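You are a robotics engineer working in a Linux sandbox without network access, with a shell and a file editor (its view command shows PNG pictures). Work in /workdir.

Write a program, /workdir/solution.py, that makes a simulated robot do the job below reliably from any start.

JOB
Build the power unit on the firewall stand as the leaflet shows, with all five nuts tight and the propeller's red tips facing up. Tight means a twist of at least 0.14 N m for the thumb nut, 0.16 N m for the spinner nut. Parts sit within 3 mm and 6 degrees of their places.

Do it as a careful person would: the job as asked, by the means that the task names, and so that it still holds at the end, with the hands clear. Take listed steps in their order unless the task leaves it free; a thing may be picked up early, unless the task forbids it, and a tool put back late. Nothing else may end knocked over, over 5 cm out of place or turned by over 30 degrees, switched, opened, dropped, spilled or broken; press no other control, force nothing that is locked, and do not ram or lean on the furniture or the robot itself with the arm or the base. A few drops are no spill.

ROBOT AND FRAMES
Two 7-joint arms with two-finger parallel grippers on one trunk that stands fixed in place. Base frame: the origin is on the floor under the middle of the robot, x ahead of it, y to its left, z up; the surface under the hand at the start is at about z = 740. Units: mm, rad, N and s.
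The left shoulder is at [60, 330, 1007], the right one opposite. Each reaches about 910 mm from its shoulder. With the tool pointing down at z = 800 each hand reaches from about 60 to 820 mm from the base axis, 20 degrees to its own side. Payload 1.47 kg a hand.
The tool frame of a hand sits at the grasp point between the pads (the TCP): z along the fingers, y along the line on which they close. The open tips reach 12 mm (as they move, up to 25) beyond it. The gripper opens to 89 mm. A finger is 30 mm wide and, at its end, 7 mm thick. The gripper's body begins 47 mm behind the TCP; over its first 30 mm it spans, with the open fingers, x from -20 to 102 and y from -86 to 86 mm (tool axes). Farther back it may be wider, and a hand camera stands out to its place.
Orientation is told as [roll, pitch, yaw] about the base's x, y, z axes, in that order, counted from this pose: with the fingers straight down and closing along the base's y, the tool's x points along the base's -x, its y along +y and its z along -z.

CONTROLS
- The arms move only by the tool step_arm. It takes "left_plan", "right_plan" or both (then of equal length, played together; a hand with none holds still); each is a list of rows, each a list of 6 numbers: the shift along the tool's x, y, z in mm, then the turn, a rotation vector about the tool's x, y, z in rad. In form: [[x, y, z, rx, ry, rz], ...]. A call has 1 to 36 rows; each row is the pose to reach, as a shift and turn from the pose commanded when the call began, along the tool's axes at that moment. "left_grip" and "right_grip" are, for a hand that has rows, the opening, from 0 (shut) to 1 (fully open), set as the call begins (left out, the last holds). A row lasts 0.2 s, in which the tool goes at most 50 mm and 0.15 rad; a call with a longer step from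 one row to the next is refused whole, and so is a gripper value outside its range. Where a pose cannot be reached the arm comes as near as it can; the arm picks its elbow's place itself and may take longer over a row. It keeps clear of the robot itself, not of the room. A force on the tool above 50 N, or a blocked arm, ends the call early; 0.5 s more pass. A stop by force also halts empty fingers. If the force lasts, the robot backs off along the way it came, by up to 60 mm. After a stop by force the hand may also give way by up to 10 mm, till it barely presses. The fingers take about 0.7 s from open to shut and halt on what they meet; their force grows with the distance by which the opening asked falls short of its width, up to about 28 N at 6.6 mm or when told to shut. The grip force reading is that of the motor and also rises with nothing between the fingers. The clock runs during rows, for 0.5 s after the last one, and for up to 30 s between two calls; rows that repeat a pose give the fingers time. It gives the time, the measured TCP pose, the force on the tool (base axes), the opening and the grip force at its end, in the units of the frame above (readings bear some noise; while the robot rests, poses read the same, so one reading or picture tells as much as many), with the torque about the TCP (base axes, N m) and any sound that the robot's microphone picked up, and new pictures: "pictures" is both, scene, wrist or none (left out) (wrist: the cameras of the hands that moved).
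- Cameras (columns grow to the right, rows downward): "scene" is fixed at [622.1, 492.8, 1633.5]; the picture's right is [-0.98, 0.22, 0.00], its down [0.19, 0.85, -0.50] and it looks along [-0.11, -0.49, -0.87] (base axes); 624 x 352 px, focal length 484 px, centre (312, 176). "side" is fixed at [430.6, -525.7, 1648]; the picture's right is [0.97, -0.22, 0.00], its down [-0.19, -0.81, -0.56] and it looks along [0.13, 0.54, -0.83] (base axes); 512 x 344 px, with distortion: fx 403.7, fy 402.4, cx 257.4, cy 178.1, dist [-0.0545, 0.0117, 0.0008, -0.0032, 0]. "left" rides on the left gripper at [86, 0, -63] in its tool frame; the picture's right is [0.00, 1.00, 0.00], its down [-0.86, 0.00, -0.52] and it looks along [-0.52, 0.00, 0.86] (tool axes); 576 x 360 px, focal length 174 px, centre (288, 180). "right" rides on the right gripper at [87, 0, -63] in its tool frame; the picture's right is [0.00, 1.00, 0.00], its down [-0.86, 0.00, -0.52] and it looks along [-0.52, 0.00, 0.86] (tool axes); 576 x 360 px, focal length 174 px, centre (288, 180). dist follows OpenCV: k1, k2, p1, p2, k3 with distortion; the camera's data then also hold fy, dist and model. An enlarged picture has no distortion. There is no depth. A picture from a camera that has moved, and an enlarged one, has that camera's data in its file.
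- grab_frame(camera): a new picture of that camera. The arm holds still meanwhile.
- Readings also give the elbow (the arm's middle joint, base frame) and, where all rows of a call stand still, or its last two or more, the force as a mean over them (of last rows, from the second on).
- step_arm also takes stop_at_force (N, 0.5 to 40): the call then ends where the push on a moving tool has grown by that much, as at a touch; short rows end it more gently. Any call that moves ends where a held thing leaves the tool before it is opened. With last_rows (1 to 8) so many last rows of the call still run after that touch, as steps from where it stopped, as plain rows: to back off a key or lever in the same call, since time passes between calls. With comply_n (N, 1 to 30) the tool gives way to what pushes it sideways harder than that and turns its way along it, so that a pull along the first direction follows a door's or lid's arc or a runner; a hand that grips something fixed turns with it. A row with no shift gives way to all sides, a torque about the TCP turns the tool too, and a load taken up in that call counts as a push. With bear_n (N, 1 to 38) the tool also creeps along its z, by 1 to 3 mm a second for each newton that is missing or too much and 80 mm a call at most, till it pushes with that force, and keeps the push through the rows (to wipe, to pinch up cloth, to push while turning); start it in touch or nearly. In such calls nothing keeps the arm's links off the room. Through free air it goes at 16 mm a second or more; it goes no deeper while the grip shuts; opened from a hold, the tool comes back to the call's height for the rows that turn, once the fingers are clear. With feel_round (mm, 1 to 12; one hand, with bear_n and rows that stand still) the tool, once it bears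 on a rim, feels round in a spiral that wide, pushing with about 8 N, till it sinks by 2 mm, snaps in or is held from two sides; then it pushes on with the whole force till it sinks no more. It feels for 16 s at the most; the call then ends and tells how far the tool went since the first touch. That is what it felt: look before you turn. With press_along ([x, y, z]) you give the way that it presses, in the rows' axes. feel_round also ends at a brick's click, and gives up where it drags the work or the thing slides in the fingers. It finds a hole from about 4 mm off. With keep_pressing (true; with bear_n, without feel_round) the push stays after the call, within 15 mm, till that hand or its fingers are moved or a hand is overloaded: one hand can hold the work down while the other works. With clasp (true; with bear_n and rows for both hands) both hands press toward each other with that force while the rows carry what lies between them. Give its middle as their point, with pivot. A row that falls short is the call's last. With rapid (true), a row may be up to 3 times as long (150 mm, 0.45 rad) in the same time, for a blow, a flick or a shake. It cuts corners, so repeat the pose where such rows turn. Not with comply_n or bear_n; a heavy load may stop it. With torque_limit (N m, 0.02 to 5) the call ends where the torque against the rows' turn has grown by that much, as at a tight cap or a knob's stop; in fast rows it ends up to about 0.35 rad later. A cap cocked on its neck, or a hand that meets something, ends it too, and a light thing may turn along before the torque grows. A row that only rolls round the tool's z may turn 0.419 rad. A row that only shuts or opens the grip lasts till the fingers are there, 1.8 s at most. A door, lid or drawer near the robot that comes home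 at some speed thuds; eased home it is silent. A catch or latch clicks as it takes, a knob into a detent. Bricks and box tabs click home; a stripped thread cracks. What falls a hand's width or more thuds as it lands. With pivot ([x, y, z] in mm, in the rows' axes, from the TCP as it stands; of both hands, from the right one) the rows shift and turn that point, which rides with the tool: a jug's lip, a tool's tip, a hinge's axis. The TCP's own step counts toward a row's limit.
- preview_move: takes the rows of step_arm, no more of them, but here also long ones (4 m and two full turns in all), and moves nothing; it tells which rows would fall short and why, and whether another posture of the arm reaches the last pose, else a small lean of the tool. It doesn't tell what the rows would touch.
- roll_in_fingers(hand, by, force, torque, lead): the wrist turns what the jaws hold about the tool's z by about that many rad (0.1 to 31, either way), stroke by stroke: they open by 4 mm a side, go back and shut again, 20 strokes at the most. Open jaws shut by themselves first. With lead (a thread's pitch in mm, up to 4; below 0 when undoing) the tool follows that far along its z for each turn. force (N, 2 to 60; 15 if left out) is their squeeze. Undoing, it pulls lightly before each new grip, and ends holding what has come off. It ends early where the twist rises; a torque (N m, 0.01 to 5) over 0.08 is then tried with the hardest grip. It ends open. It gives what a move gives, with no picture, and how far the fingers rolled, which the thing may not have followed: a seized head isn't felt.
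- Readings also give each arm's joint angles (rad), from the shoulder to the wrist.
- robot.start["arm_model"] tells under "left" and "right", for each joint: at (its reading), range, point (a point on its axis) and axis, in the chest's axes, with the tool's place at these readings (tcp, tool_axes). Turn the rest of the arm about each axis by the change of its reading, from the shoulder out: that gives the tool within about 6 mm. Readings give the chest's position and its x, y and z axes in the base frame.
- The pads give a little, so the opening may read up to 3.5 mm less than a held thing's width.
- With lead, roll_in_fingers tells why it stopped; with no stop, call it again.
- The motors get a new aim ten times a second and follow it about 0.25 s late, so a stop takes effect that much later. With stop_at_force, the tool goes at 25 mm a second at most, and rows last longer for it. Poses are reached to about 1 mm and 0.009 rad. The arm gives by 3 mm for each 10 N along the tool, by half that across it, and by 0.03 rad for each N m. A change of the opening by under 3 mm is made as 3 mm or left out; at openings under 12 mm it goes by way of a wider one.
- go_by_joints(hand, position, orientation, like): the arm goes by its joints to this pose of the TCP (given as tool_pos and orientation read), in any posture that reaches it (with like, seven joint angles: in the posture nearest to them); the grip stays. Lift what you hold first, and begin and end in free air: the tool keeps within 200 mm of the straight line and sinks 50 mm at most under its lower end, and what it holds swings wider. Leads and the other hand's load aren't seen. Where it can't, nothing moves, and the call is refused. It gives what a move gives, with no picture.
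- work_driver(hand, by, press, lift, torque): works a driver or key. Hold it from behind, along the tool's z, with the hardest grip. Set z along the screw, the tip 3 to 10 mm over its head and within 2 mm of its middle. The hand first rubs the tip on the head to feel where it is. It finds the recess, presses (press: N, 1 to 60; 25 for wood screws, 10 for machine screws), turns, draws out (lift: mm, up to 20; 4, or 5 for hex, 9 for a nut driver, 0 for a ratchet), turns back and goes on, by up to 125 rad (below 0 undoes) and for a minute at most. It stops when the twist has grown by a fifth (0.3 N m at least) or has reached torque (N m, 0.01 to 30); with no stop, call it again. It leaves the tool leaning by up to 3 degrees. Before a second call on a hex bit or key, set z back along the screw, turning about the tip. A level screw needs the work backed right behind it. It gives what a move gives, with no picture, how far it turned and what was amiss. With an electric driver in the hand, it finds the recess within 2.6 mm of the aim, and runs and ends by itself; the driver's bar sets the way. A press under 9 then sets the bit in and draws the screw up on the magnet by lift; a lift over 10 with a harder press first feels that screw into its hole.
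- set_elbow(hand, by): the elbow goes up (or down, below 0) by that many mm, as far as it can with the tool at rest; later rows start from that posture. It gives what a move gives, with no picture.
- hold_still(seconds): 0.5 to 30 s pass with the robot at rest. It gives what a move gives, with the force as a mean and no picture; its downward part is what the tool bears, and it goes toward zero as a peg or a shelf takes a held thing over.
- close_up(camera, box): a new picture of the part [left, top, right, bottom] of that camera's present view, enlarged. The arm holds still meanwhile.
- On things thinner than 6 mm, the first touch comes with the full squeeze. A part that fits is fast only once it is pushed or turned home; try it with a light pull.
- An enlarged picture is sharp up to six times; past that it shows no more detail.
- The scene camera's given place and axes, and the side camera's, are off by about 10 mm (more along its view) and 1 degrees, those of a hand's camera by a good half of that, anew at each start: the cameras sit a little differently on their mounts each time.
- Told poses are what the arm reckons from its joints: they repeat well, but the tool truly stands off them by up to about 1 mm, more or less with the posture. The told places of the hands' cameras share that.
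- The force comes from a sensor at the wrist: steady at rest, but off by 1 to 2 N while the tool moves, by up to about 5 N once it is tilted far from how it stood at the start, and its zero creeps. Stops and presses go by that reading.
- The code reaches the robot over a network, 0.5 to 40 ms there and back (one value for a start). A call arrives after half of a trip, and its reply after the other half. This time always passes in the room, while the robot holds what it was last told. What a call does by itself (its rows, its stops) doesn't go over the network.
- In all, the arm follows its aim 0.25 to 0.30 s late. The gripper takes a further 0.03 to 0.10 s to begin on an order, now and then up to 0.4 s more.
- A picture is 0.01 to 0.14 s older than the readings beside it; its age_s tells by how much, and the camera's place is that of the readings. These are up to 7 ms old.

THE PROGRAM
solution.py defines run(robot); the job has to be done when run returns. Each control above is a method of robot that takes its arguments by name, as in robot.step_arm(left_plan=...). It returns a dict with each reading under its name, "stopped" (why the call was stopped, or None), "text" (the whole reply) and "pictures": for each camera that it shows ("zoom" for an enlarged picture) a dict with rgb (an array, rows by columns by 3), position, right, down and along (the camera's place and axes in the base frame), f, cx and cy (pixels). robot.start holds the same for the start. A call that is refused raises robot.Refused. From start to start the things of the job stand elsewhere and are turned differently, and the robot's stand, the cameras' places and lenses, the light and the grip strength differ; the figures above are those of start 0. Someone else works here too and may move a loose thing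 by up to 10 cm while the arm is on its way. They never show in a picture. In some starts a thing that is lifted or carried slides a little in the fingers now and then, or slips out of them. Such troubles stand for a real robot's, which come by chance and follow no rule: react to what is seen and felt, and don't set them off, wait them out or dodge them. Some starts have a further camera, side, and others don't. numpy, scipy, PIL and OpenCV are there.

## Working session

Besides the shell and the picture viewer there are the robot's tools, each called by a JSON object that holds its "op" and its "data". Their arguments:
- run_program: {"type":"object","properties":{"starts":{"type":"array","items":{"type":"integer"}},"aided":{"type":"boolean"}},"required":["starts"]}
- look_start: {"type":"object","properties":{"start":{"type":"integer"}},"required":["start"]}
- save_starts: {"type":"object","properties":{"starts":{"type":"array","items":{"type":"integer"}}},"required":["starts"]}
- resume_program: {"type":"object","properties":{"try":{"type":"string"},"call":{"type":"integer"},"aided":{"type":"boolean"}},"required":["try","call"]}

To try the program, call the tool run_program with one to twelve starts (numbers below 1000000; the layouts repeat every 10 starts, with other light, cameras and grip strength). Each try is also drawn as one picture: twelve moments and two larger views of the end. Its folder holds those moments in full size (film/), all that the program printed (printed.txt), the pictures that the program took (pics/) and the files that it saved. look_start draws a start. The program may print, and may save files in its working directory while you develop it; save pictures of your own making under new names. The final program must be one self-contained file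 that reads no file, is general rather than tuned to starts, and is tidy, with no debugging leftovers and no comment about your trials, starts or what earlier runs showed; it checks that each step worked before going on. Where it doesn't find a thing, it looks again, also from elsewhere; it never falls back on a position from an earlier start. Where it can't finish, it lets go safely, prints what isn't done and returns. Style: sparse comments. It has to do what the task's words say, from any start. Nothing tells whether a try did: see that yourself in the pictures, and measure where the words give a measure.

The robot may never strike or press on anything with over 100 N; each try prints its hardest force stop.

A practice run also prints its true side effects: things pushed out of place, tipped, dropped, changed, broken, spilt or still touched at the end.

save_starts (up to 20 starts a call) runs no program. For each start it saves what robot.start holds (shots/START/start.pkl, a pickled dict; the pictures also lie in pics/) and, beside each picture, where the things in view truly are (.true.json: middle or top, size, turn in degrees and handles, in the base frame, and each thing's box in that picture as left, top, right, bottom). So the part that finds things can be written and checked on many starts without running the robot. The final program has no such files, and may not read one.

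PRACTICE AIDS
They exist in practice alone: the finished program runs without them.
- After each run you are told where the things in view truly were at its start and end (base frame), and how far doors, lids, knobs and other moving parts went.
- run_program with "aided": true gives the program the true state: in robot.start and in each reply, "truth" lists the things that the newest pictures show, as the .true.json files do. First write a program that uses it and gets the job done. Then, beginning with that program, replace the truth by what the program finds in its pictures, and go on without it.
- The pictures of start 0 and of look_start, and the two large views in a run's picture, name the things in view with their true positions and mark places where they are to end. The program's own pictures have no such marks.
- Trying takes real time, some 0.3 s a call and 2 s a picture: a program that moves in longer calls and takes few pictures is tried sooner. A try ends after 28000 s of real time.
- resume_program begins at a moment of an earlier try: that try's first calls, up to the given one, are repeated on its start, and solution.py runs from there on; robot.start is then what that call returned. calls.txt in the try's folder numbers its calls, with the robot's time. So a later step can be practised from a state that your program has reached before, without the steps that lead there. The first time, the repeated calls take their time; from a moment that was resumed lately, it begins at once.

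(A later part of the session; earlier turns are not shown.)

View /tmp/m.png

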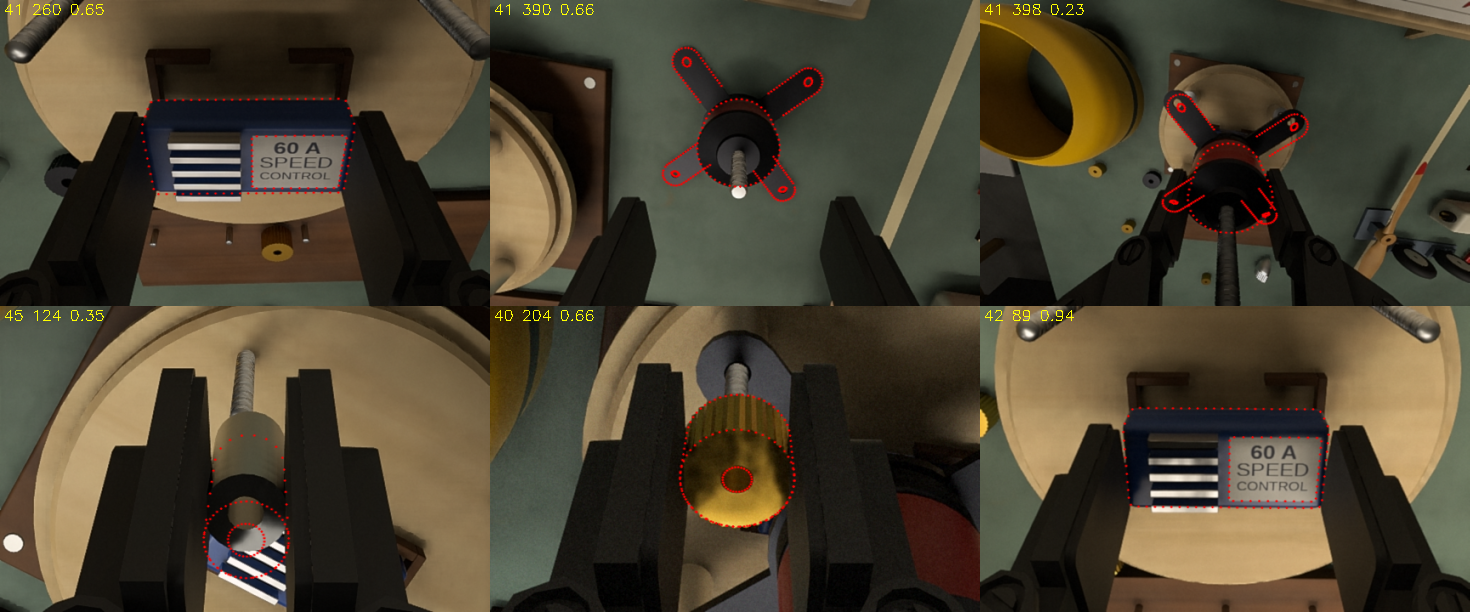

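```bash
cd /workdir/dev; wc -l *.py; cat p1_core.py p2_hand.py
```

```text
    47 base0.py
    16 build.py
    17 data.py
    57 dbg.py
    24 fake.py
    61 fit0.py
    33 off.py
   267 p1_core.py
   149 p2_hand.py
    63 p3_stand.py
    86 p4_world.py
   219 p5_see.py
   253 p6_cell.py
   272 p7_grip.py
   267 p8_job.py
     5 pano.py
     9 shown.py
    15 t_cal.py
    35 t_fake.py
    46 t_find.py
    31 t_fk.py
    13 t_force.py
    13 t_ik.py
    29 t_reach.py
    30 t_shape.py
    14 t_stats.py
    23 t_stroke.py
    69 x1.py
   104 x2.py
    20 x3.py
     2 x4.py
  2289 total
"""Builds the power unit on the firewall stand. Lengths in mm, angles in rad, base frame."""
import contextlib
import itertools

import cv2
import numpy as np
from scipy.spatial.transform import Rotation

TABLE = 740.0
UP = np.array([0.0, 0.0, 1.0])
STRAIGHT_DOWN = np.diag([-1.0, 1.0, -1.0])

# Heights on the stand.
PLATE_Z, LIP_Z, WALL_Z, STUD_Z, MOTOR_Z, NUT_Z = 752.0, 788.0, 796.0, 836.0, 821.0, 824.0
DRIVER_Z, PROP_Z, WASHER_Z, SPINNER_Z, SHAFT_Z = 874.0, 884.0, 896.0, 900.0, 914.0
STUD_CIRCLE = 60.0


class Failed(Exception):
    """A step did not work out."""


# ---------------------------------------------------------------- geometry

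def rot(vector):
    return Rotation.from_rotvec(vector).as_matrix()


def rotvec(matrix):
    return Rotation.from_matrix(matrix).as_rotvec()


def rot_z(angle):
    c, s = np.cos(angle), np.sin(angle)
    return np.array([[c, -s, 0.0], [s, c, 0.0], [0.0, 0.0, 1.0]])


def rot_y(angle):
    c, s = np.cos(angle), np.sin(angle)
    return np.array([[c, 0.0, s], [0.0, 1.0, 0.0], [-s, 0.0, c]])


def tool_axes(yaw, lean):
    """Fingers down, closing line level; a positive lean raises the camera's side."""
    return rot_z(yaw) @ rot_y(lean) @ STRAIGHT_DOWN


def wrap(angle, period=2 * np.pi):
    return (angle + period / 2) % period - period / 2


def heading(angle):
    return np.array([np.cos(angle), np.sin(angle), 0.0])


def bearing(vector):
    return np.arctan2(vector[1], vector[0])


def unit(vector):
    return vector / np.linalg.norm(vector, axis=-1, keepdims=True)


def at_height(point, z):
    return np.array([point[0], point[1], z], float)


def apart(a, b):
    return np.hypot(a[0] - b[0], a[1] - b[1])


def lifted(pose, by):
    return pose + np.r_[by, 0, 0]


def square_grid(half, step):
    ticks = np.arange(-half, half + step / 2, step)
    return np.stack(np.broadcast_arrays(ticks[:, None], ticks, 0.0), axis=-1)


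def level_grid(half, step):
    return square_grid(half, step).reshape(-1, 3)


# ---------------------------------------------------------------- pictures and edge fitting

PAINTS = {  # tints, less that of the mat
    "mat": (0.0, 0.0), "grey": (0.15, 0.1), "slate": (0.04, 0.22), "blue": (-0.05, 0.45), "red": (1.2, 0.0),
    "pale": (0.27, -0.15), "brown": (0.48, -0.24), "blade": (0.36, -0.36), "brass": (0.36, -0.75),
    "yellow": (0.4, -1.6)}


def tint(colours):
    """Log ratios of red and of blue to green."""
    logs = np.log(colours + 6.0)
    return logs[..., ::2] - logs[..., 1:2]


class View:
    """A picture and its camera; mount is the camera's shift and turn from where it is told to be."""

    def __init__(self, picture, mount, mat=None):
        self.rgb = np.asarray(picture["rgb"])
        self.image = cv2.GaussianBlur(self.rgb.astype(np.float32), (0, 0), 0.8)
        self.size = np.array(self.rgb.shape[1::-1])
        self.f = picture["f"]
        self.centre = np.array([picture["cx"], picture["cy"]]) - 0.5
        self.told_eye = np.array(picture["position"], float)
        axes = np.column_stack([picture[k] for k in ("right", "down", "along")])
        self.told_axes = Rotation.from_matrix(axes).as_matrix()
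        self.remount(mount)
        self.mat = self.mat_tint() if mat is None else mat
        self.labels, self.masks = None, {}

    def mat_tint(self):
        points = level_grid(300, 4) + [560, 0, TABLE]
        colours = self.colours(points[self.inside(self.project(points))])
        tints = tint(colours[colours[:, 1] > 45])
        rough = np.median(tints[tints[:, 0] < np.percentile(tints[:, 0], 25)], axis=0)
        return np.median(tints[np.linalg.norm(tints - rough, axis=1) < 0.08], axis=0)

    def paint(self, name):
        """Where the picture has one of the PAINTS, or steel, a light grey. Glare may be any bright material."""
        if self.labels is None:
            tints, paints = tint(self.image) - self.mat, np.array(list(PAINTS.values()))
            self.labels = np.argmax(tints @ paints.T - np.sum(paints ** 2, axis=1) / 2, axis=2)
        if name not in self.masks:
            if name == "steel":
                mask = (self.labels == list(PAINTS).index("grey")) & (self.image[..., 1] > 42)
            else:
                mask = self.labels == list(PAINTS).index(name)
            glare = (self.image[..., 1] > 238) & (name in ("steel", "brass", "pale"))
            self.masks[name] = (mask | glare).astype(np.float32)
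        return self.masks[name]

    def remount(self, mount):
        self.eye = self.told_eye + self.told_axes @ mount[:3]
        self.axes = self.told_axes @ rot(mount[3:6])

    def project(self, points):
        q = (np.asarray(points, float) - self.eye) @ self.axes
        return self.centre + self.f * q[..., :2] / np.maximum(q[..., 2:], 1.0)

    def on_level(self, pixels, z):
        pixels = (np.asarray(pixels, float) - self.centre) / self.f
        ray = np.concatenate([pixels, np.ones_like(pixels[..., :1])], -1) @ self.axes.T
        return self.eye + ray * (z - self.eye[2]) / ray[..., 2:]

    def scale(self, point):
        return self.f / max((point - self.eye) @ self.axes[:, 2], 1.0)

    def inside(self, pixels, margin=4):
        return np.all((pixels > margin) & (pixels < self.size - 1 - margin), axis=-1)

    def sample(self, pixels, paint=None):
        """The colours at pixels, or how much of a paint is there."""
        image = self.image if paint is None else self.paint(paint)
        grid = np.asarray(pixels, np.float32)
        flat = grid.reshape(1, -1, 2) if grid.ndim < 3 else grid
        values = cv2.remap(image, flat[..., 0], flat[..., 1], cv2.INTER_LINEAR, borderMode=cv2.BORDER_REPLICATE)
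        return values.reshape(grid.shape[:-1] + image.shape[2:])

    def colours(self, points):
        return self.sample(self.project(points))

    def blobs(self, paint, radius, centre, half):
        """The points of the level through centre where a paint makes a blob of about that radius, best first."""
        step = radius / 6
        points = square_grid(half, step) + centre
        pixels = self.project(points)
        mask = self.sample(pixels, paint) * self.inside(pixels, 1)
        score = spread_over(mask, disc(6)) - 0.7 * spread_over(mask, disc(11) - disc(8))
        peak = (score > 0.25) & (score == cv2.dilate(score, np.ones((13, 13))))
        return points[peak][np.argsort(-score[peak])]


def disc(radius):
    ticks = np.arange(-12, 13)
    return np.clip(radius + 0.5 - np.hypot(ticks[:, None], ticks), 0, 1).astype(np.float32)


def spread_over(image, kernel):
    return cv2.filter2D(image.astype(np.float32), -1, kernel / kernel.sum(), borderType=cv2.BORDER_CONSTANT)


def arc(centre, radius, count, middle=0.0, half=np.pi):
    """Outline samples as rows of point and tangent; the inside lies left of the tangent."""
    a = middle + half * (2 * (np.arange(count) + 0.5) / count - 1)
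    c, s = np.cos(a), np.sin(a)
    return np.column_stack([centre + radius * np.column_stack([c, s, 0 * a]), -s, c, 0 * a])


def line(start, end, count):
    start, end = np.asarray(start, float), np.asarray(end, float)
    t = (np.arange(count)[:, None] + 0.5) / count
    return np.hstack([start + t * (end - start), np.tile(unit(end - start), (count, 1))])


def flipped(outline):
    return outline * [1, 1, 1, -1, -1, -1]


def placed(outline, origin, axes):
    return np.hstack([outline[:, :3] @ axes.T + origin, outline[:, 3:] @ axes.T])


def outline_pixels(view, outline):
    """Where an outline lies in a picture: pixels, tangents and outward normals."""
    pixels = view.project(outline[:, :3])
    along = view.project(outline[:, :3] + 0.1 * outline[:, 3:]) - pixels
    along /= np.linalg.norm(along, axis=1, keepdims=True) + 1e-9
    return pixels, along, np.column_stack([-along[:, 1], along[:, 0]])


def find_edges(view, outline, reach, contrast=None):
    """The edge next to each sample. contrast: colour weights that grow from outside to inside."""
    pixels, along, normal = outline_pixels(view, outline)
    steps = np.arange(-reach - 1, reach + 1.01, 0.5)
    grid = pixels[:, None] + normal[:, None] * steps[:, None]
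    profile = sum(view.sample(grid + k * along[:, None]) for k in (-1.5, 0.0, 1.5)) / 3
    slope = profile[:, :-2] - profile[:, 2:]
    slope = np.linalg.norm(slope, axis=2) if contrast is None else np.maximum(slope @ contrast, 0)
    middle, steps = slope[:, 1:-1], steps[2:-2]
    peak = (middle >= slope[:, 2:]) & (middle > slope[:, :-2])
    best = np.argmax(peak * np.sqrt(middle) * np.exp(-0.5 * (steps / reach) ** 2), axis=1)
    rows = np.arange(len(pixels))
    a, b, c = (slope[rows, best + k] for k in range(3))
    offset = steps[best] + 0.5 * np.clip(0.5 * (a - c) / (a - 2 * b + c - 1e-9), -1, 1)
    good = peak[rows, best] & (b > 2.5) & view.inside(pixels)
    return pixels + normal * offset[:, None], normal, good * np.minimum(b / 8, 1.0)


def fit_outline(views, model, start, spread, reaches, contrast=None, tolerance=0.9):
    """Fits model(parameters, view) to the pictures' edges; spread is how far each parameter may be off.

    Gives the parameters and the share of the samples in view that lie on an edge.
    """
    start, spread = np.array(start, float), np.array(spread, float)
    x = np.zeros(len(start))
    for reach in reaches:
        edges = [find_edges(v, model(start + x * spread, v), reach, contrast) for v in views]
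        found, normal, trust = (np.concatenate(part) for part in zip(*edges))

        def misfit(x):
            pixels = [v.project(model(start + x * spread, v)[:, :3]) for v in views]
            return np.sum((np.concatenate(pixels) - found) * normal, axis=1)

        miss = misfit(x)
        slopes = np.column_stack([(misfit(x + 0.01 * e) - miss) / 0.01 for e in np.eye(len(x))])
        step = np.zeros(len(x))
        for width in reach * np.array([1.0, 0.6, 0.4, 0.25, 0.25, 0.25]):
            weight = trust / (1 + ((miss + slopes @ step) / width) ** 2) ** 2
            weighted = slopes.T * weight
            step = np.linalg.solve(weighted @ slopes + np.eye(len(x)), -weighted @ miss - x)
        x = x + step
    on_edge = (np.abs(misfit(x)) < tolerance) & (trust > 0)
    in_view = sum(v.inside(v.project(model(start + x * spread, v)[:, :3])).sum() for v in views)
    return start + x * spread, on_edge.sum() / max(in_view, 1)


def edge_scores(view, outline, shifts, gap, contrast=None):
    """How well an outline lies on edges at each of the shifts."""
    _, _, normal = outline_pixels(view, outline)
    pixels = view.project(outline[None, :, :3] + shifts[:, None])
    step = view.sample(pixels - gap * normal) - view.sample(pixels + gap * normal)
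    step = np.linalg.norm(step, axis=2) if contrast is None else np.maximum(step @ contrast, 0)
    return np.mean(step / (step + 15.0) * view.inside(pixels, 1), axis=1)


# ---------------------------------------------------------------- the hands

FULL_OPEN = 89.0


def tip_depth(opening):
    """How far the fingertips stand out beyond the TCP."""
    return np.sqrt(55.0 ** 2 - (opening / 2 - 9.0) ** 2) - 30.0


class Arm:
    """The kinematics of one arm."""

    def __init__(self, start, name):
        model, chest = start["arm_model"][name], np.array(start["chest position"])
        self.side = 1 if name == "left" else -1
        self.home, self.limits = np.array(model["at"]), np.array(model["range"]).T
        self.pivots, self.ways = np.array(model["point"]) + chest, unit(np.array(model["axis"]))
        self.tool = np.array(model["tcp"]) + chest, np.array(model["tool_axes"]).T
        self.shoulder = self.pivots[0]
        self.parking = self.shoulder + [330, 60 * self.side, 20]

    def frames(self, joints):
        """The TCP, the tool's axes, and a point on each joint's axis with its direction."""
        axes, origin, pivots, ways = np.eye(3), np.zeros(3), [], []
        for pivot, way, turn in zip(self.pivots, self.ways, rot(self.ways * (joints - self.home)[:, None])):
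            pivots.append(axes @ pivot + origin)
            ways.append(axes @ way)
            axes = axes @ turn
            origin = pivots[-1] - axes @ pivot
        return axes @ self.tool[0] + origin, axes @ self.tool[1], np.array(pivots), np.array(ways)

    def outward(self, point):
        """The yaw at which the camera is on the far side of point and the wrist's roll is centred."""
        return bearing(point - self.shoulder) + self.side * np.pi

    def solve(self, pose, joints=None):
        """The joints for a pose, nearest to those given or else with the elbow up; None if out of reach."""
        goal, free = tool_axes(*pose[3:]), np.ones(7)
        if np.linalg.norm(pose[:3] - 246.7 * goal[:, 2] - self.shoulder) > 722:
            return None
        if joints is None:
            free[2] = 0.0
            turn = wrap(pose[3] - self.outward(pose[:3]))
            joints = np.array([-self.side * bearing(pose[:3] - self.shoulder), 0.1, 0, 1.7, 0, 1.2, self.side * turn])
        for _ in range(20):
            tcp, axes, pivots, ways = self.frames(joints)
            error = np.r_[(pose[:3] - tcp) / 300, rotvec(goal @ axes.T)]
            if np.abs(error).max() < 1e-3:
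                return joints
            slopes = np.vstack([np.cross(ways, tcp - pivots).T / 300, ways.T]) * free
            step = slopes.T @ np.linalg.solve(slopes @ slopes.T + 1e-4 * np.eye(6), error)
            joints = np.clip(joints + step * min(1.0, 0.35 / np.abs(step).max()), *self.limits)
        return None

    def slack(self, joints, wrist):
        """How far the arm is from being stretched, straight at the wrist or at a joint's end, roughly in mm."""
        ends = min((joints - self.limits[0]).min(), (self.limits[1] - joints).min(), joints[5] - 0.08)
        return min(646.0 - np.linalg.norm(wrist - self.shoulder), 150 * (ends - 0.05))


class Hand(Arm):
    """An arm with its gripper and camera. A pose is x, y, z, yaw and lean."""

    def __init__(self, robot, name):
        super().__init__(robot.start, name)
        self.robot, self.name = robot, name
        self.mount, self.stand = np.zeros(6), None
        self.read(robot.start)
        self.lens = View(robot.start["pictures"][name], self.mount)
        self.lens_place = self.axes.T @ (self.lens.told_eye - self.tcp)
        self.lens_axes = self.axes.T @ self.lens.told_axes

    def read(self, reply):
        self.reply = reply
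        self.tcp = np.array(self.reading("tool_pos"), float)
        self.axes = Rotation.from_euler("xyz", self.reading("orientation")).as_matrix() @ STRAIGHT_DOWN
        self.pose = np.r_[self.tcp, bearing(self.axes[:, 1]) - np.pi / 2, np.arctan2(self.axes[2, 0], -self.axes[2, 2])]
        self.joints = np.array(self.reading("joint angles"))
        self.opening = self.reading("opening")
        self.force = np.array(self.reply.get(self.name + "_mean force", self.reading("force")), float)
        self.torque = np.array(self.reading("ft_torque"), float)
        self.stopped = reply["stopped"]

    def reading(self, what):
        return self.reply[f"{self.name}_{what}"]

    def play(self, poses, opening=None, **options):
        options[self.name + "_plan"] = [
            [float(x) for x in np.r_[self.axes.T @ (p[:3] - self.tcp), rotvec(self.axes.T @ tool_axes(*p[3:]))]]
            for p in poses]
        if opening is not None:
            options[self.name + "_grip"] = float(np.clip(opening / FULL_OPEN, 0, 1))
        self.read(self.robot.step_arm(**options))

    def move(self, goal, opening=None, pace=42.0, **options):
        """Goes along a straight line, pace mm a row, with yaw and lean changing evenly."""
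        way = goal - self.pose
        way[3] = wrap(way[3])
        count = int(np.ceil(max(np.linalg.norm(way[:3]) / pace, np.linalg.norm(way[3:]) / 0.135, 1)))
        poses = [self.pose + way * (i + 1) / count for i in range(count)]
        for first in range(0, count, 35):
            rows = poses[first:first + 35]
            self.play(rows + rows[-1:], opening, **options)
            if self.stopped:
                break

    def shift(self, by, opening=None, **options):
        self.move(self.pose + np.r_[by, 0, 0], opening, **options)

    def grip(self, opening):
        self.play([self.pose], opening)

    def twist(self, point, readings=1):
        """The torque on the tool about the upright line through point."""
        values = []
        for count in range(readings):
            if count:
                self.read(self.robot.hold_still(seconds=0.5))
            values.append(self.torque[2] + np.cross(self.tcp - point, self.force)[2] / 1000)
        return np.mean(values)

    def swing(self, goal, joints):
        angles = Rotation.from_matrix(tool_axes(*goal[3:]) @ STRAIGHT_DOWN).as_euler("xyz")
        self.read(self.robot.go_by_joints(hand=self.name, position=goal[:3].tolist(),
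                                          orientation=angles.tolist(), like=joints.tolist()))

    def look(self, point=None, width=None):
        """A picture from the hand's camera, enlarged so that its height spans width around point."""
        if point is None:
            return View(self.robot.grab_frame(camera=self.name)["pictures"][self.name], self.mount, self.lens.mat)
        lens = self.lens
        lens.told_eye = self.tcp + self.axes @ self.lens_place
        lens.told_axes = self.axes @ self.lens_axes
        lens.remount(self.mount)
        half = lens.size / 2 / np.clip(lens.size[1] / (width * lens.scale(point)), 1.02, 6.0)
        middle = np.clip(lens.project(point), half, lens.size - half)
        box = [float(x) for x in np.r_[middle - half, middle + half]]
        return View(self.robot.close_up(camera=self.name, box=box)["pictures"]["zoom"], self.mount, self.lens.mat)

    def panorama(self):
        """The view ahead of the fingers, put together from four enlarged pictures."""
        width, height = self.lens.size / 3
        tiles = [[self.robot.close_up(camera=self.name, box=[x * width, y * height, (x + 1) * width, (y + 1) * height])
                  ["pictures"]["zoom"] for x in (0.5, 1.5)] for y in (0, 1)]
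        rgb = np.vstack([np.hstack([tile["rgb"] for tile in row]) for row in tiles])
        return View(dict(tiles[0][0], rgb=rgb), self.mount, self.lens.mat)
```

```bash
cd /workdir/dev; cat p4_world.py p6_cell.py
```

```text
# ---------------------------------------------------------------- keeping clear

class Solid:
    """An upright cylinder or tube (one size) or box (two half sizes) from z = low to high."""

    def __init__(self, centre, size, low, high, yaw=0.0, bore=-np.inf):
        self.centre, self.size, self.yaw = np.array(centre[:2], float), np.atleast_1d(size), yaw
        self.low, self.high, self.bore = low, high, bore
        self.radius = np.linalg.norm(self.size)

    def distance(self, points):
        flat = points[:, :2] - self.centre
        if len(self.size) == 1:
            out = np.hypot(flat[:, 0], flat[:, 1])
            side = np.maximum(out - self.radius, self.bore - out)
        else:
            over = np.abs(flat @ rot_z(self.yaw)[:2, :2]) - self.size
            side = np.hypot(*np.maximum(over, 0).T) + np.minimum(over.max(axis=1), 0)
        level = np.maximum(self.low - points[:, 2], points[:, 2] - self.high)
        return np.hypot(np.maximum(side, 0), np.maximum(level, 0)) + np.minimum(np.maximum(side, level), 0)

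    def points(self):
        if len(self.size) == 1:
            flat = arc(np.zeros(3), self.radius, int(self.radius / 2) + 6)[:, :3]
        else:
            flat = shell([0, 0, 0], [0, 0, 0.1], self.size, self.size, 12) @ rot_z(self.yaw).T
        return np.vstack([flat + [*self.centre, z] for z in (self.low, (self.low + self.high) / 2, self.high)])


def shell(start, end, near, far, step):
    """Points on a tapering bar from start to end; near and far are its half sizes at the two ends."""
    start, end = np.array(start, float), np.array(end, float)
    way = unit(end - start)
    first = unit(np.cross([0, 1, 0], way)) if abs(way[0]) > 0.1 else np.array([1.0, 0, 0])
    second = np.cross(way, first)
    count = int(np.linalg.norm(end - start) / step) + 2
    points = []
    for i, t in enumerate(np.linspace(0, 1, count)):
        a, b = (1 - t) * np.array(near) + t * np.array(far)
        u, v = np.meshgrid(np.linspace(-a, a, int(2 * a / step) + 2), np.linspace(-b, b, int(2 * b / step) + 2))
        keep = (np.abs(u) == a) | (np.abs(v) == b) | (i in (0, count - 1))
        points.append(start + t * (end - start) + u[keep, None] * first + v[keep, None] * second)
    return np.vstack(points)


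HAND_BODY = np.vstack([
    shell([0, 0, -47], [0, 0, -85], (21, 50), (27, 50), 7),
    shell([0, 0, -85], [0, 0, -115], (27, 50), (30, 48), 8),
    shell([0, 0, -115], [0, 0, -185], (30, 48), (37, 42), 16),
    shell([0, 0, -185], [0, 0, -290], (42, 42), (48, 48), 24),
    shell([-44, 0, -78], [-44, 0, -120], (12, 17), (12, 17), 8),
    shell([86, 0, -60], [99, 0, -86], (20, 20), (20, 20), 8),
    shell([86, 0, -84], [37, 0, -125], (7, 7), (7, 7), 14)])
FINGER_SHAPES = {}


def hand_shape(opening):
    """Points on the hand in its tool frame."""
    opening = 2 * int(round(opening / 2))
    if opening not in FINGER_SHAPES:
        y, tip = opening / 2, tip_depth(opening)
        elbow = [0, 44 + 0.38 * opening, -40 - 0.0033 * opening ** 2]
        finger = np.vstack([
            shell([0, y + 3.7, tip], [0, y + 3.7, tip - 40], (15.3, 3.7), (15.3, 3.7), 4),
            shell([0, y + 10.5, tip - 7], [0, y + 10.5, tip - 48], (12, 3.5), (14, 3.5), 5),
            shell([0, y + 7, tip - 48], [0, 20, -50], (14, 7), (14, 7), 7),
            shell([0, y + 9, tip - 46], elbow, (7, 7), (7, 8), 5),
            shell(elbow, [0, 40, -85], (7, 8), (7, 8), 6)])
        FINGER_SHAPES[opening] = np.vstack([finger, finger * [1, -1, 1], HAND_BODY])
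    return FINGER_SHAPES[opening]


def clearance(points, solids, easel):
    """The least distance of points from the solids and the easel, up to 30 mm."""
    local = (points - easel[:3]) @ rot_z(easel[3])
    ahead = 135 - local[:, 0] + np.maximum(local[:, 2] - 812, 0) * 0.43
    board = np.max([0.92 * ahead, np.abs(local[:, 1]) - 222, 798 - local[:, 2]], axis=0)
    least = min(30.0, board.min())
    low, high = points.min(axis=0), points.max(axis=0)
    for solid in solids:
        margin = solid.radius + least
        if solid.high + least > low[2] and np.all((solid.centre > low[:2] - margin) & (solid.centre < high[:2] + margin)):
            least = min(least, solid.distance(points[points[:, 2] < solid.high + least]).min())
    return least


# ---------------------------------------------------------------- the work place

DOME = np.array([np.cos(e) * heading(a) - np.sin(e) * UP for e in (0, 0.6, 1.2) for a in np.arange(10) * 0.628])
FITTINGS = [  # boxes in the stand's frame: x, y, half sizes and top
    (0, 0, 85, 85, PLATE_Z), (0, 21.75, 17.5, 9.75, WALL_Z + 5), (0, -21.75, 17.5, 9.75, WALL_Z + 5),
    (-175, -410, 18, 77, 802), (-80, -410, 22, 48, 788), (-180, -540, 60, 65, 790), (40, -413, 47, 23, 748),
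    (40, -420, 6, 52, 770), (40, -427, 6, 45, 800), (40, -434, 6, 38, 852),
    (165, 205, 15, 8, 800), (165, -205, 15, 8, 800)]


class Cell:
    """The hands, what stands around them and the ways between it."""

    def __init__(self, robot):
        self.robot = robot
        self.hands = [Hand(robot, "right"), Hand(robot, "left")]
        self.stand = None
        self.parts, self.holders, self.built = [], [], []

    def other(self, hand):
        return self.hands[hand is self.hands[0]]

    def on_stand(self, x, y, z):
        return at_height(self.stand[:3] + rot_z(self.stand[3]) @ [x, y, 0], z)

    def from_stand(self, points):
        return (points - self.stand[:3]) @ rot_z(self.stand[3])

    def stud(self, index, z):
        return self.on_stand(*STUD_CIRCLE * heading(np.pi / 4 + index * np.pi / 2)[:2], z)

    def solids(self, but=None):
        fixed = [Solid(self.stand, (3000, 3000), 0, TABLE), Solid(self.stand, 72, 0, WALL_Z),
                 Solid(self.stand, 81, LIP_Z - 6, LIP_Z)]
        fixed += [Solid(self.stud(i, 0), 4.5, 0, STUD_Z) for i in range(4)]
        fixed += [Solid(self.on_stand(x, y, 0), half, 0, top, self.stand[3]) for x, y, *half, top in FITTINGS]
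        things = self.parts + self.holders + self.built
        return fixed + [solid for thing in things if thing is not but for solid in thing.solids()]

    def room(self, hand, joints, shape, solids):
        """Slack and clearance of a posture; shape: points of the hand and its load in the tool frame."""
        tcp, axes, pivots, _ = hand.frames(joints)
        arm = np.vstack([pivots[4] + t * (pivots[3] - pivots[4]) + 65 * DOME for t in (0, 0.2, 0.4, 0.6)])
        solids = solids + [Solid(self.other(hand).parking, 110, 1000, 1400)]
        return hand.slack(joints, pivots[4]), min(
            clearance(shape @ axes.T + tcp, solids, self.stand), clearance(arm, solids, self.stand))

    def margin(self, hand, poses, shape, solids):
        """The least slack and clearance along poses."""
        least, joints = np.array([99.0, 99.0]), None
        for pose in poses:
            before, joints = joints, hand.solve(pose, joints)
            if joints is None or (before is not None and np.abs(joints - before).max() > 0.7):
                return -np.ones(2)
            least = np.minimum(least, self.room(hand, joints, shape, solids))
            if least.min() < 0:
                break
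        return least

    def travel(self, hand, goal, opening=None, load=None):
        """Takes the hand to a pose: straight up, over by its joints and straight down, as low as is clear."""
        start, solids = hand.pose, self.solids()
        shape = hand_shape(hand.opening if opening is None else max(opening, hand.opening))
        shape = shape if load is None else np.vstack([shape, load])

        def exits(pose, joints):
            """Poses in a clear straight line from pose, each with its joints."""
            if joints is None:
                return []
            inward = heading(bearing(hand.shoulder - pose[:3]))
            least = min(self.room(hand, joints, shape, solids)[1], 12) - 2
            found = [(pose, joints)]
            for way in (UP, UP + 0.4 * inward, UP + 1.2 * inward):
                last = joints
                for length in range(15, 250, 15):
                    out = lifted(pose, length * way)
                    last = hand.solve(out, last)
                    if last is None or out[2] > 1080 or self.room(hand, last, shape, solids)[1] < least:
                        break
                    if length % 45 == 0 or length == 15:
                        found.append((out, last))
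            return [(out, last) for out, last in found if self.room(hand, last, shape, solids)[1] > 20]

        def is_clear(first, last):
            count = int(np.abs(last - first).max() / 0.05) + 2
            order = np.linspace(0, 1, count)[np.argsort(np.arange(count) % 5)]
            return all(self.room(hand, first + t * (last - first), shape, solids)[1] > 20 for t in order)

        def detour(pair):
            (first, _), (last, _) = pair
            return first[2] + last[2] + apart(first, start) + apart(last, goal)

        pairs = sorted(itertools.product(exits(start, hand.joints), exits(goal, hand.solve(goal))), key=detour)
        for (first, joints), (last, like) in pairs:
            if is_clear(joints, like):
                break
        else:
            say("travel: none", start, goal, len(pairs))  #DBG
            raise Failed("there is no clear way for the arm")
        if first is not start:
            hand.move(first)
        if first is start or not hand.stopped:
            hand.swing(last, like)
        if not hand.stopped:
            hand.move(goal, opening)
        if hand.stopped or np.linalg.norm(hand.tcp - goal[:3]) > 5:
            say("travel: short", hand.stopped, hand.pose, goal)  #DBG
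            raise Failed("the part slipped" if load is not None and hand.opening < 3 else "the arm was held up")

    def park(self, hand):
        if np.linalg.norm(hand.tcp - hand.parking) > 10:
            self.travel(hand, np.r_[hand.parking, hand.outward(hand.parking), 0])

    def use(self, hand):
        """Clears the other hand away, and shifts all places to where this one reckons the stand to be."""
        self.park(self.other(hand))
        if hand.stand is not None:
            for thing in self.parts + self.holders + self.built:
                thing.foot = thing.foot + hand.stand[:3] - self.stand[:3]
            self.stand = hand.stand

    def vantage(self, hand, point, height, turn=0.0, lean=0.3):
        """A pose whose camera looks down on point, or comes as near to that as the arm can."""
        solids = self.solids()
        inward = heading(bearing(hand.shoulder - point))
        for back in range(0, 320, 15):
            eye = point + height * UP + back * inward
            yaw = hand.outward(eye) + turn
            for tilt in (lean, lean / 2, 0):
                pose = np.r_[eye - tool_axes(yaw, tilt) @ hand.lens_place, yaw, tilt]
                slack, clear = self.margin(hand, [pose], hand_shape(FULL_OPEN), solids)
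                if slack > 10 and clear > 22:
                    return pose
        raise Failed("there is no place to look from")


# ---------------------------------------------------------------- looking round

BLOBS = {  # the radius of the blob that a part's first paint makes, and how far off its centre may be
    "board": (45, 80), "rest": (25, 24), "cowl": (70, 30), "motor": (28, 20), "propeller": (8, 4),
    "controller": (14, 20), "nut": (10, 5), "driver": (14, 7), "washer": (13, 5), "spinner": (13, 7),
    "standoff": (7, 4)}
LOOKOUTS = [[(20, 170), (-120, 275), (-250, 120)], [(50, 50), (-10, 290), (-140, 60), (-280, 250)]]
ON_REST = TABLE + 22


class Looker(Cell):
    def find_stand(self):
        pictures = self.robot.start["pictures"]
        for camera in ("right", "left", "scene") * 2:
            picture = pictures.pop(camera, None) or self.robot.grab_frame(camera=camera)["pictures"][camera]
            pose = spot_stand(View(picture, np.zeros(6)), [680, 0], 280)
            if pose is not None:
                self.stand = pose * [1, 1, 0, 1]
                return
        raise Failed("the stand was not found")

    def learn_camera(self, hand):
        """Looks at the stand from several sides, to find both its place and how the camera sits."""
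        self.use(hand)
        views, poses, centre = [], [], self.on_stand(0, 0, WALL_Z)
        for extra in (0, 30):
            for turn, lean, height in ((2.1, 0.0, 220), (1.1, 0.1, 200), (0.0, 0.1, 290), (0.0, 0.6, 190),
                                       (-1.1, 0.1, 200), (-2.1, 0.0, 220)):
                self.travel(hand, self.vantage(hand, centre, height + extra, -turn * hand.side, lean), FULL_OPEN)
                view = hand.look(centre, 200)
                pose = spot_stand(view, centre, 40)
                if pose is not None:
                    views.append(view)
                    poses.append(pose)
            if len(views) >= 5:
                hand.mount, hand.stand, share = calibrate(views, poses)
                say("calib", hand.name, len(views), hand.stand, share)  #DBG
                if share > 0.6:
                    self.stand = hand.stand
                    return
        raise Failed("the stand could not be measured")

    def floor(self, point):
        """The height of what a small part at point would rest on."""
        x, y, _ = self.from_stand(point)
        if max(abs(x), abs(y)) < 85:
            return WALL_Z if np.hypot(x, y) < 72 else PLATE_Z
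        under = [solid for holder in self.holders if holder.kind == "board" for solid in holder.solids()[:2]]
        return max([TABLE] + [s.high for s in under if s.distance(at_height(point, TABLE + 4)[None])[0] < 0])

    def guesses(self, kind, view, blob, solids):
        """The ways in which a part may rest so that it shows at blob, each with its likeness."""
        for tilt in sorted({0.0, LYING_TILT.get(kind, 0.0)}):
            model = Part(kind, np.zeros(3), 0.0, tilt)
            mark = model.middle if tilt else MARKS[kind][0][1][:, 2].mean() * UP + [128 * (kind == "propeller"), 0, 0]
            height = mark[2] - model.points()[:, 2].min() if tilt else mark[2]
            levels = (ON_REST, TABLE) if kind == "propeller" else (WALL_Z, TABLE + 16, PLATE_Z, TABLE + 8, TABLE)
            for level in levels:
                pivot = view.on_level(view.project(blob), level + height)
                x, y, _ = self.from_stand(pivot)
                if not (x > -465 and -358 < y < 335) or (kind != "propeller" and abs(self.floor(pivot) - level) > 1):
                    continue
                if clearance(pivot + np.outer(np.arange(3, 200, 3), unit(view.eye - pivot)), solids, self.stand) < 0:
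                    continue
                if kind in ("board", "rest"):
                    turns = self.stand[3] + np.linspace(-0.3, 0.3, 7)
                elif tilt:
                    turns = np.arange(0, 2 * np.pi if kind == "spinner" else np.pi, 0.26)
                else:
                    turns = np.arange(0, *{"propeller": (2 * np.pi, 0.06), "controller": (2 * np.pi, 0.17),
                                           "motor": (np.pi / 2, 0.13)}.get(kind, (1, 1)))
                part = Part(kind, pivot - mark, 0.0, tilt)
                if part.seek(view, BLOBS[kind][1], turns, pivot) > 0.25:
                    yield part.locate(view, max(BLOBS[kind][1] / 3, 2)), part

    def interpret(self, views, wanted):
        """Finds the wanted parts in the views: the large ones first, as they hide and mimic the small ones."""
        self.parts, self.holders = [], []
        for kinds in (("board", "rest"), ("cowl", "motor", "propeller", "controller"),
                      ("nut", "driver", "washer", "spinner", "standoff")):
            known = self.holders if "board" in kinds else self.parts
            solids, found = self.solids(), []
            for kind, view in itertools.product([k for k in kinds if k in wanted or known is self.holders], views):
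                paint, marks = MARKS[kind][0]
                centre = self.on_stand(-150, 0, TABLE + marks[:, 2].mean())
                for blob in view.blobs(paint, BLOBS[kind][0], centre, 400)[:30]:
                    found += [(score - 0.1 * part.unusual, part) for score, part in self.guesses(kind, view, blob, solids)]
            for score, part in sorted(found, key=lambda pair: -pair[0]):
                plain = part.kind in ("nut", "washer", "standoff") and not part.lying
                taken = [solid for thing in self.parts + self.built for solid in thing.solids()]
                if (score > (0.66 if plain else 0.48)
                        and sum(thing.kind == part.kind for thing in known) < max(wanted.count(part.kind), 1)
                        and clearance(np.linspace(part.foot, part.middle, 5), taken, self.stand) > 3):
                    known.append(part)
                    part.score = score  #DBG

    def survey(self, wanted):
        """Finds the loose parts; looks from further places as long as any is missing."""
        seen = []
        for lookouts in LOOKOUTS:
            for hand in sorted(self.hands, key=lambda h: np.linalg.norm(h.tcp - h.parking) < 10):
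                self.use(hand)
                for x, y in lookouts:
                    point = self.on_stand(x, y * hand.side, TABLE)
                    turn = wrap(self.stand[3] + np.pi - hand.outward(point))
                    self.travel(hand, self.vantage(hand, point, 300, turn), FULL_OPEN)
                    view = hand.panorama()
                    seen.append((view, view.eye - hand.stand[:3]))
                    note("pano", view, stand=hand.stand, hand=hand.name, wanted=wanted, built=[(p.kind, p.foot, p.yaw) for p in self.built])  #DBG
            for view, offset in seen:
                view.eye = self.stand[:3] + offset
            self.interpret([view for view, _ in seen], wanted)
            report_survey(self, wanted)  #DBG
            if len(self.parts) == len(wanted):
                return
```

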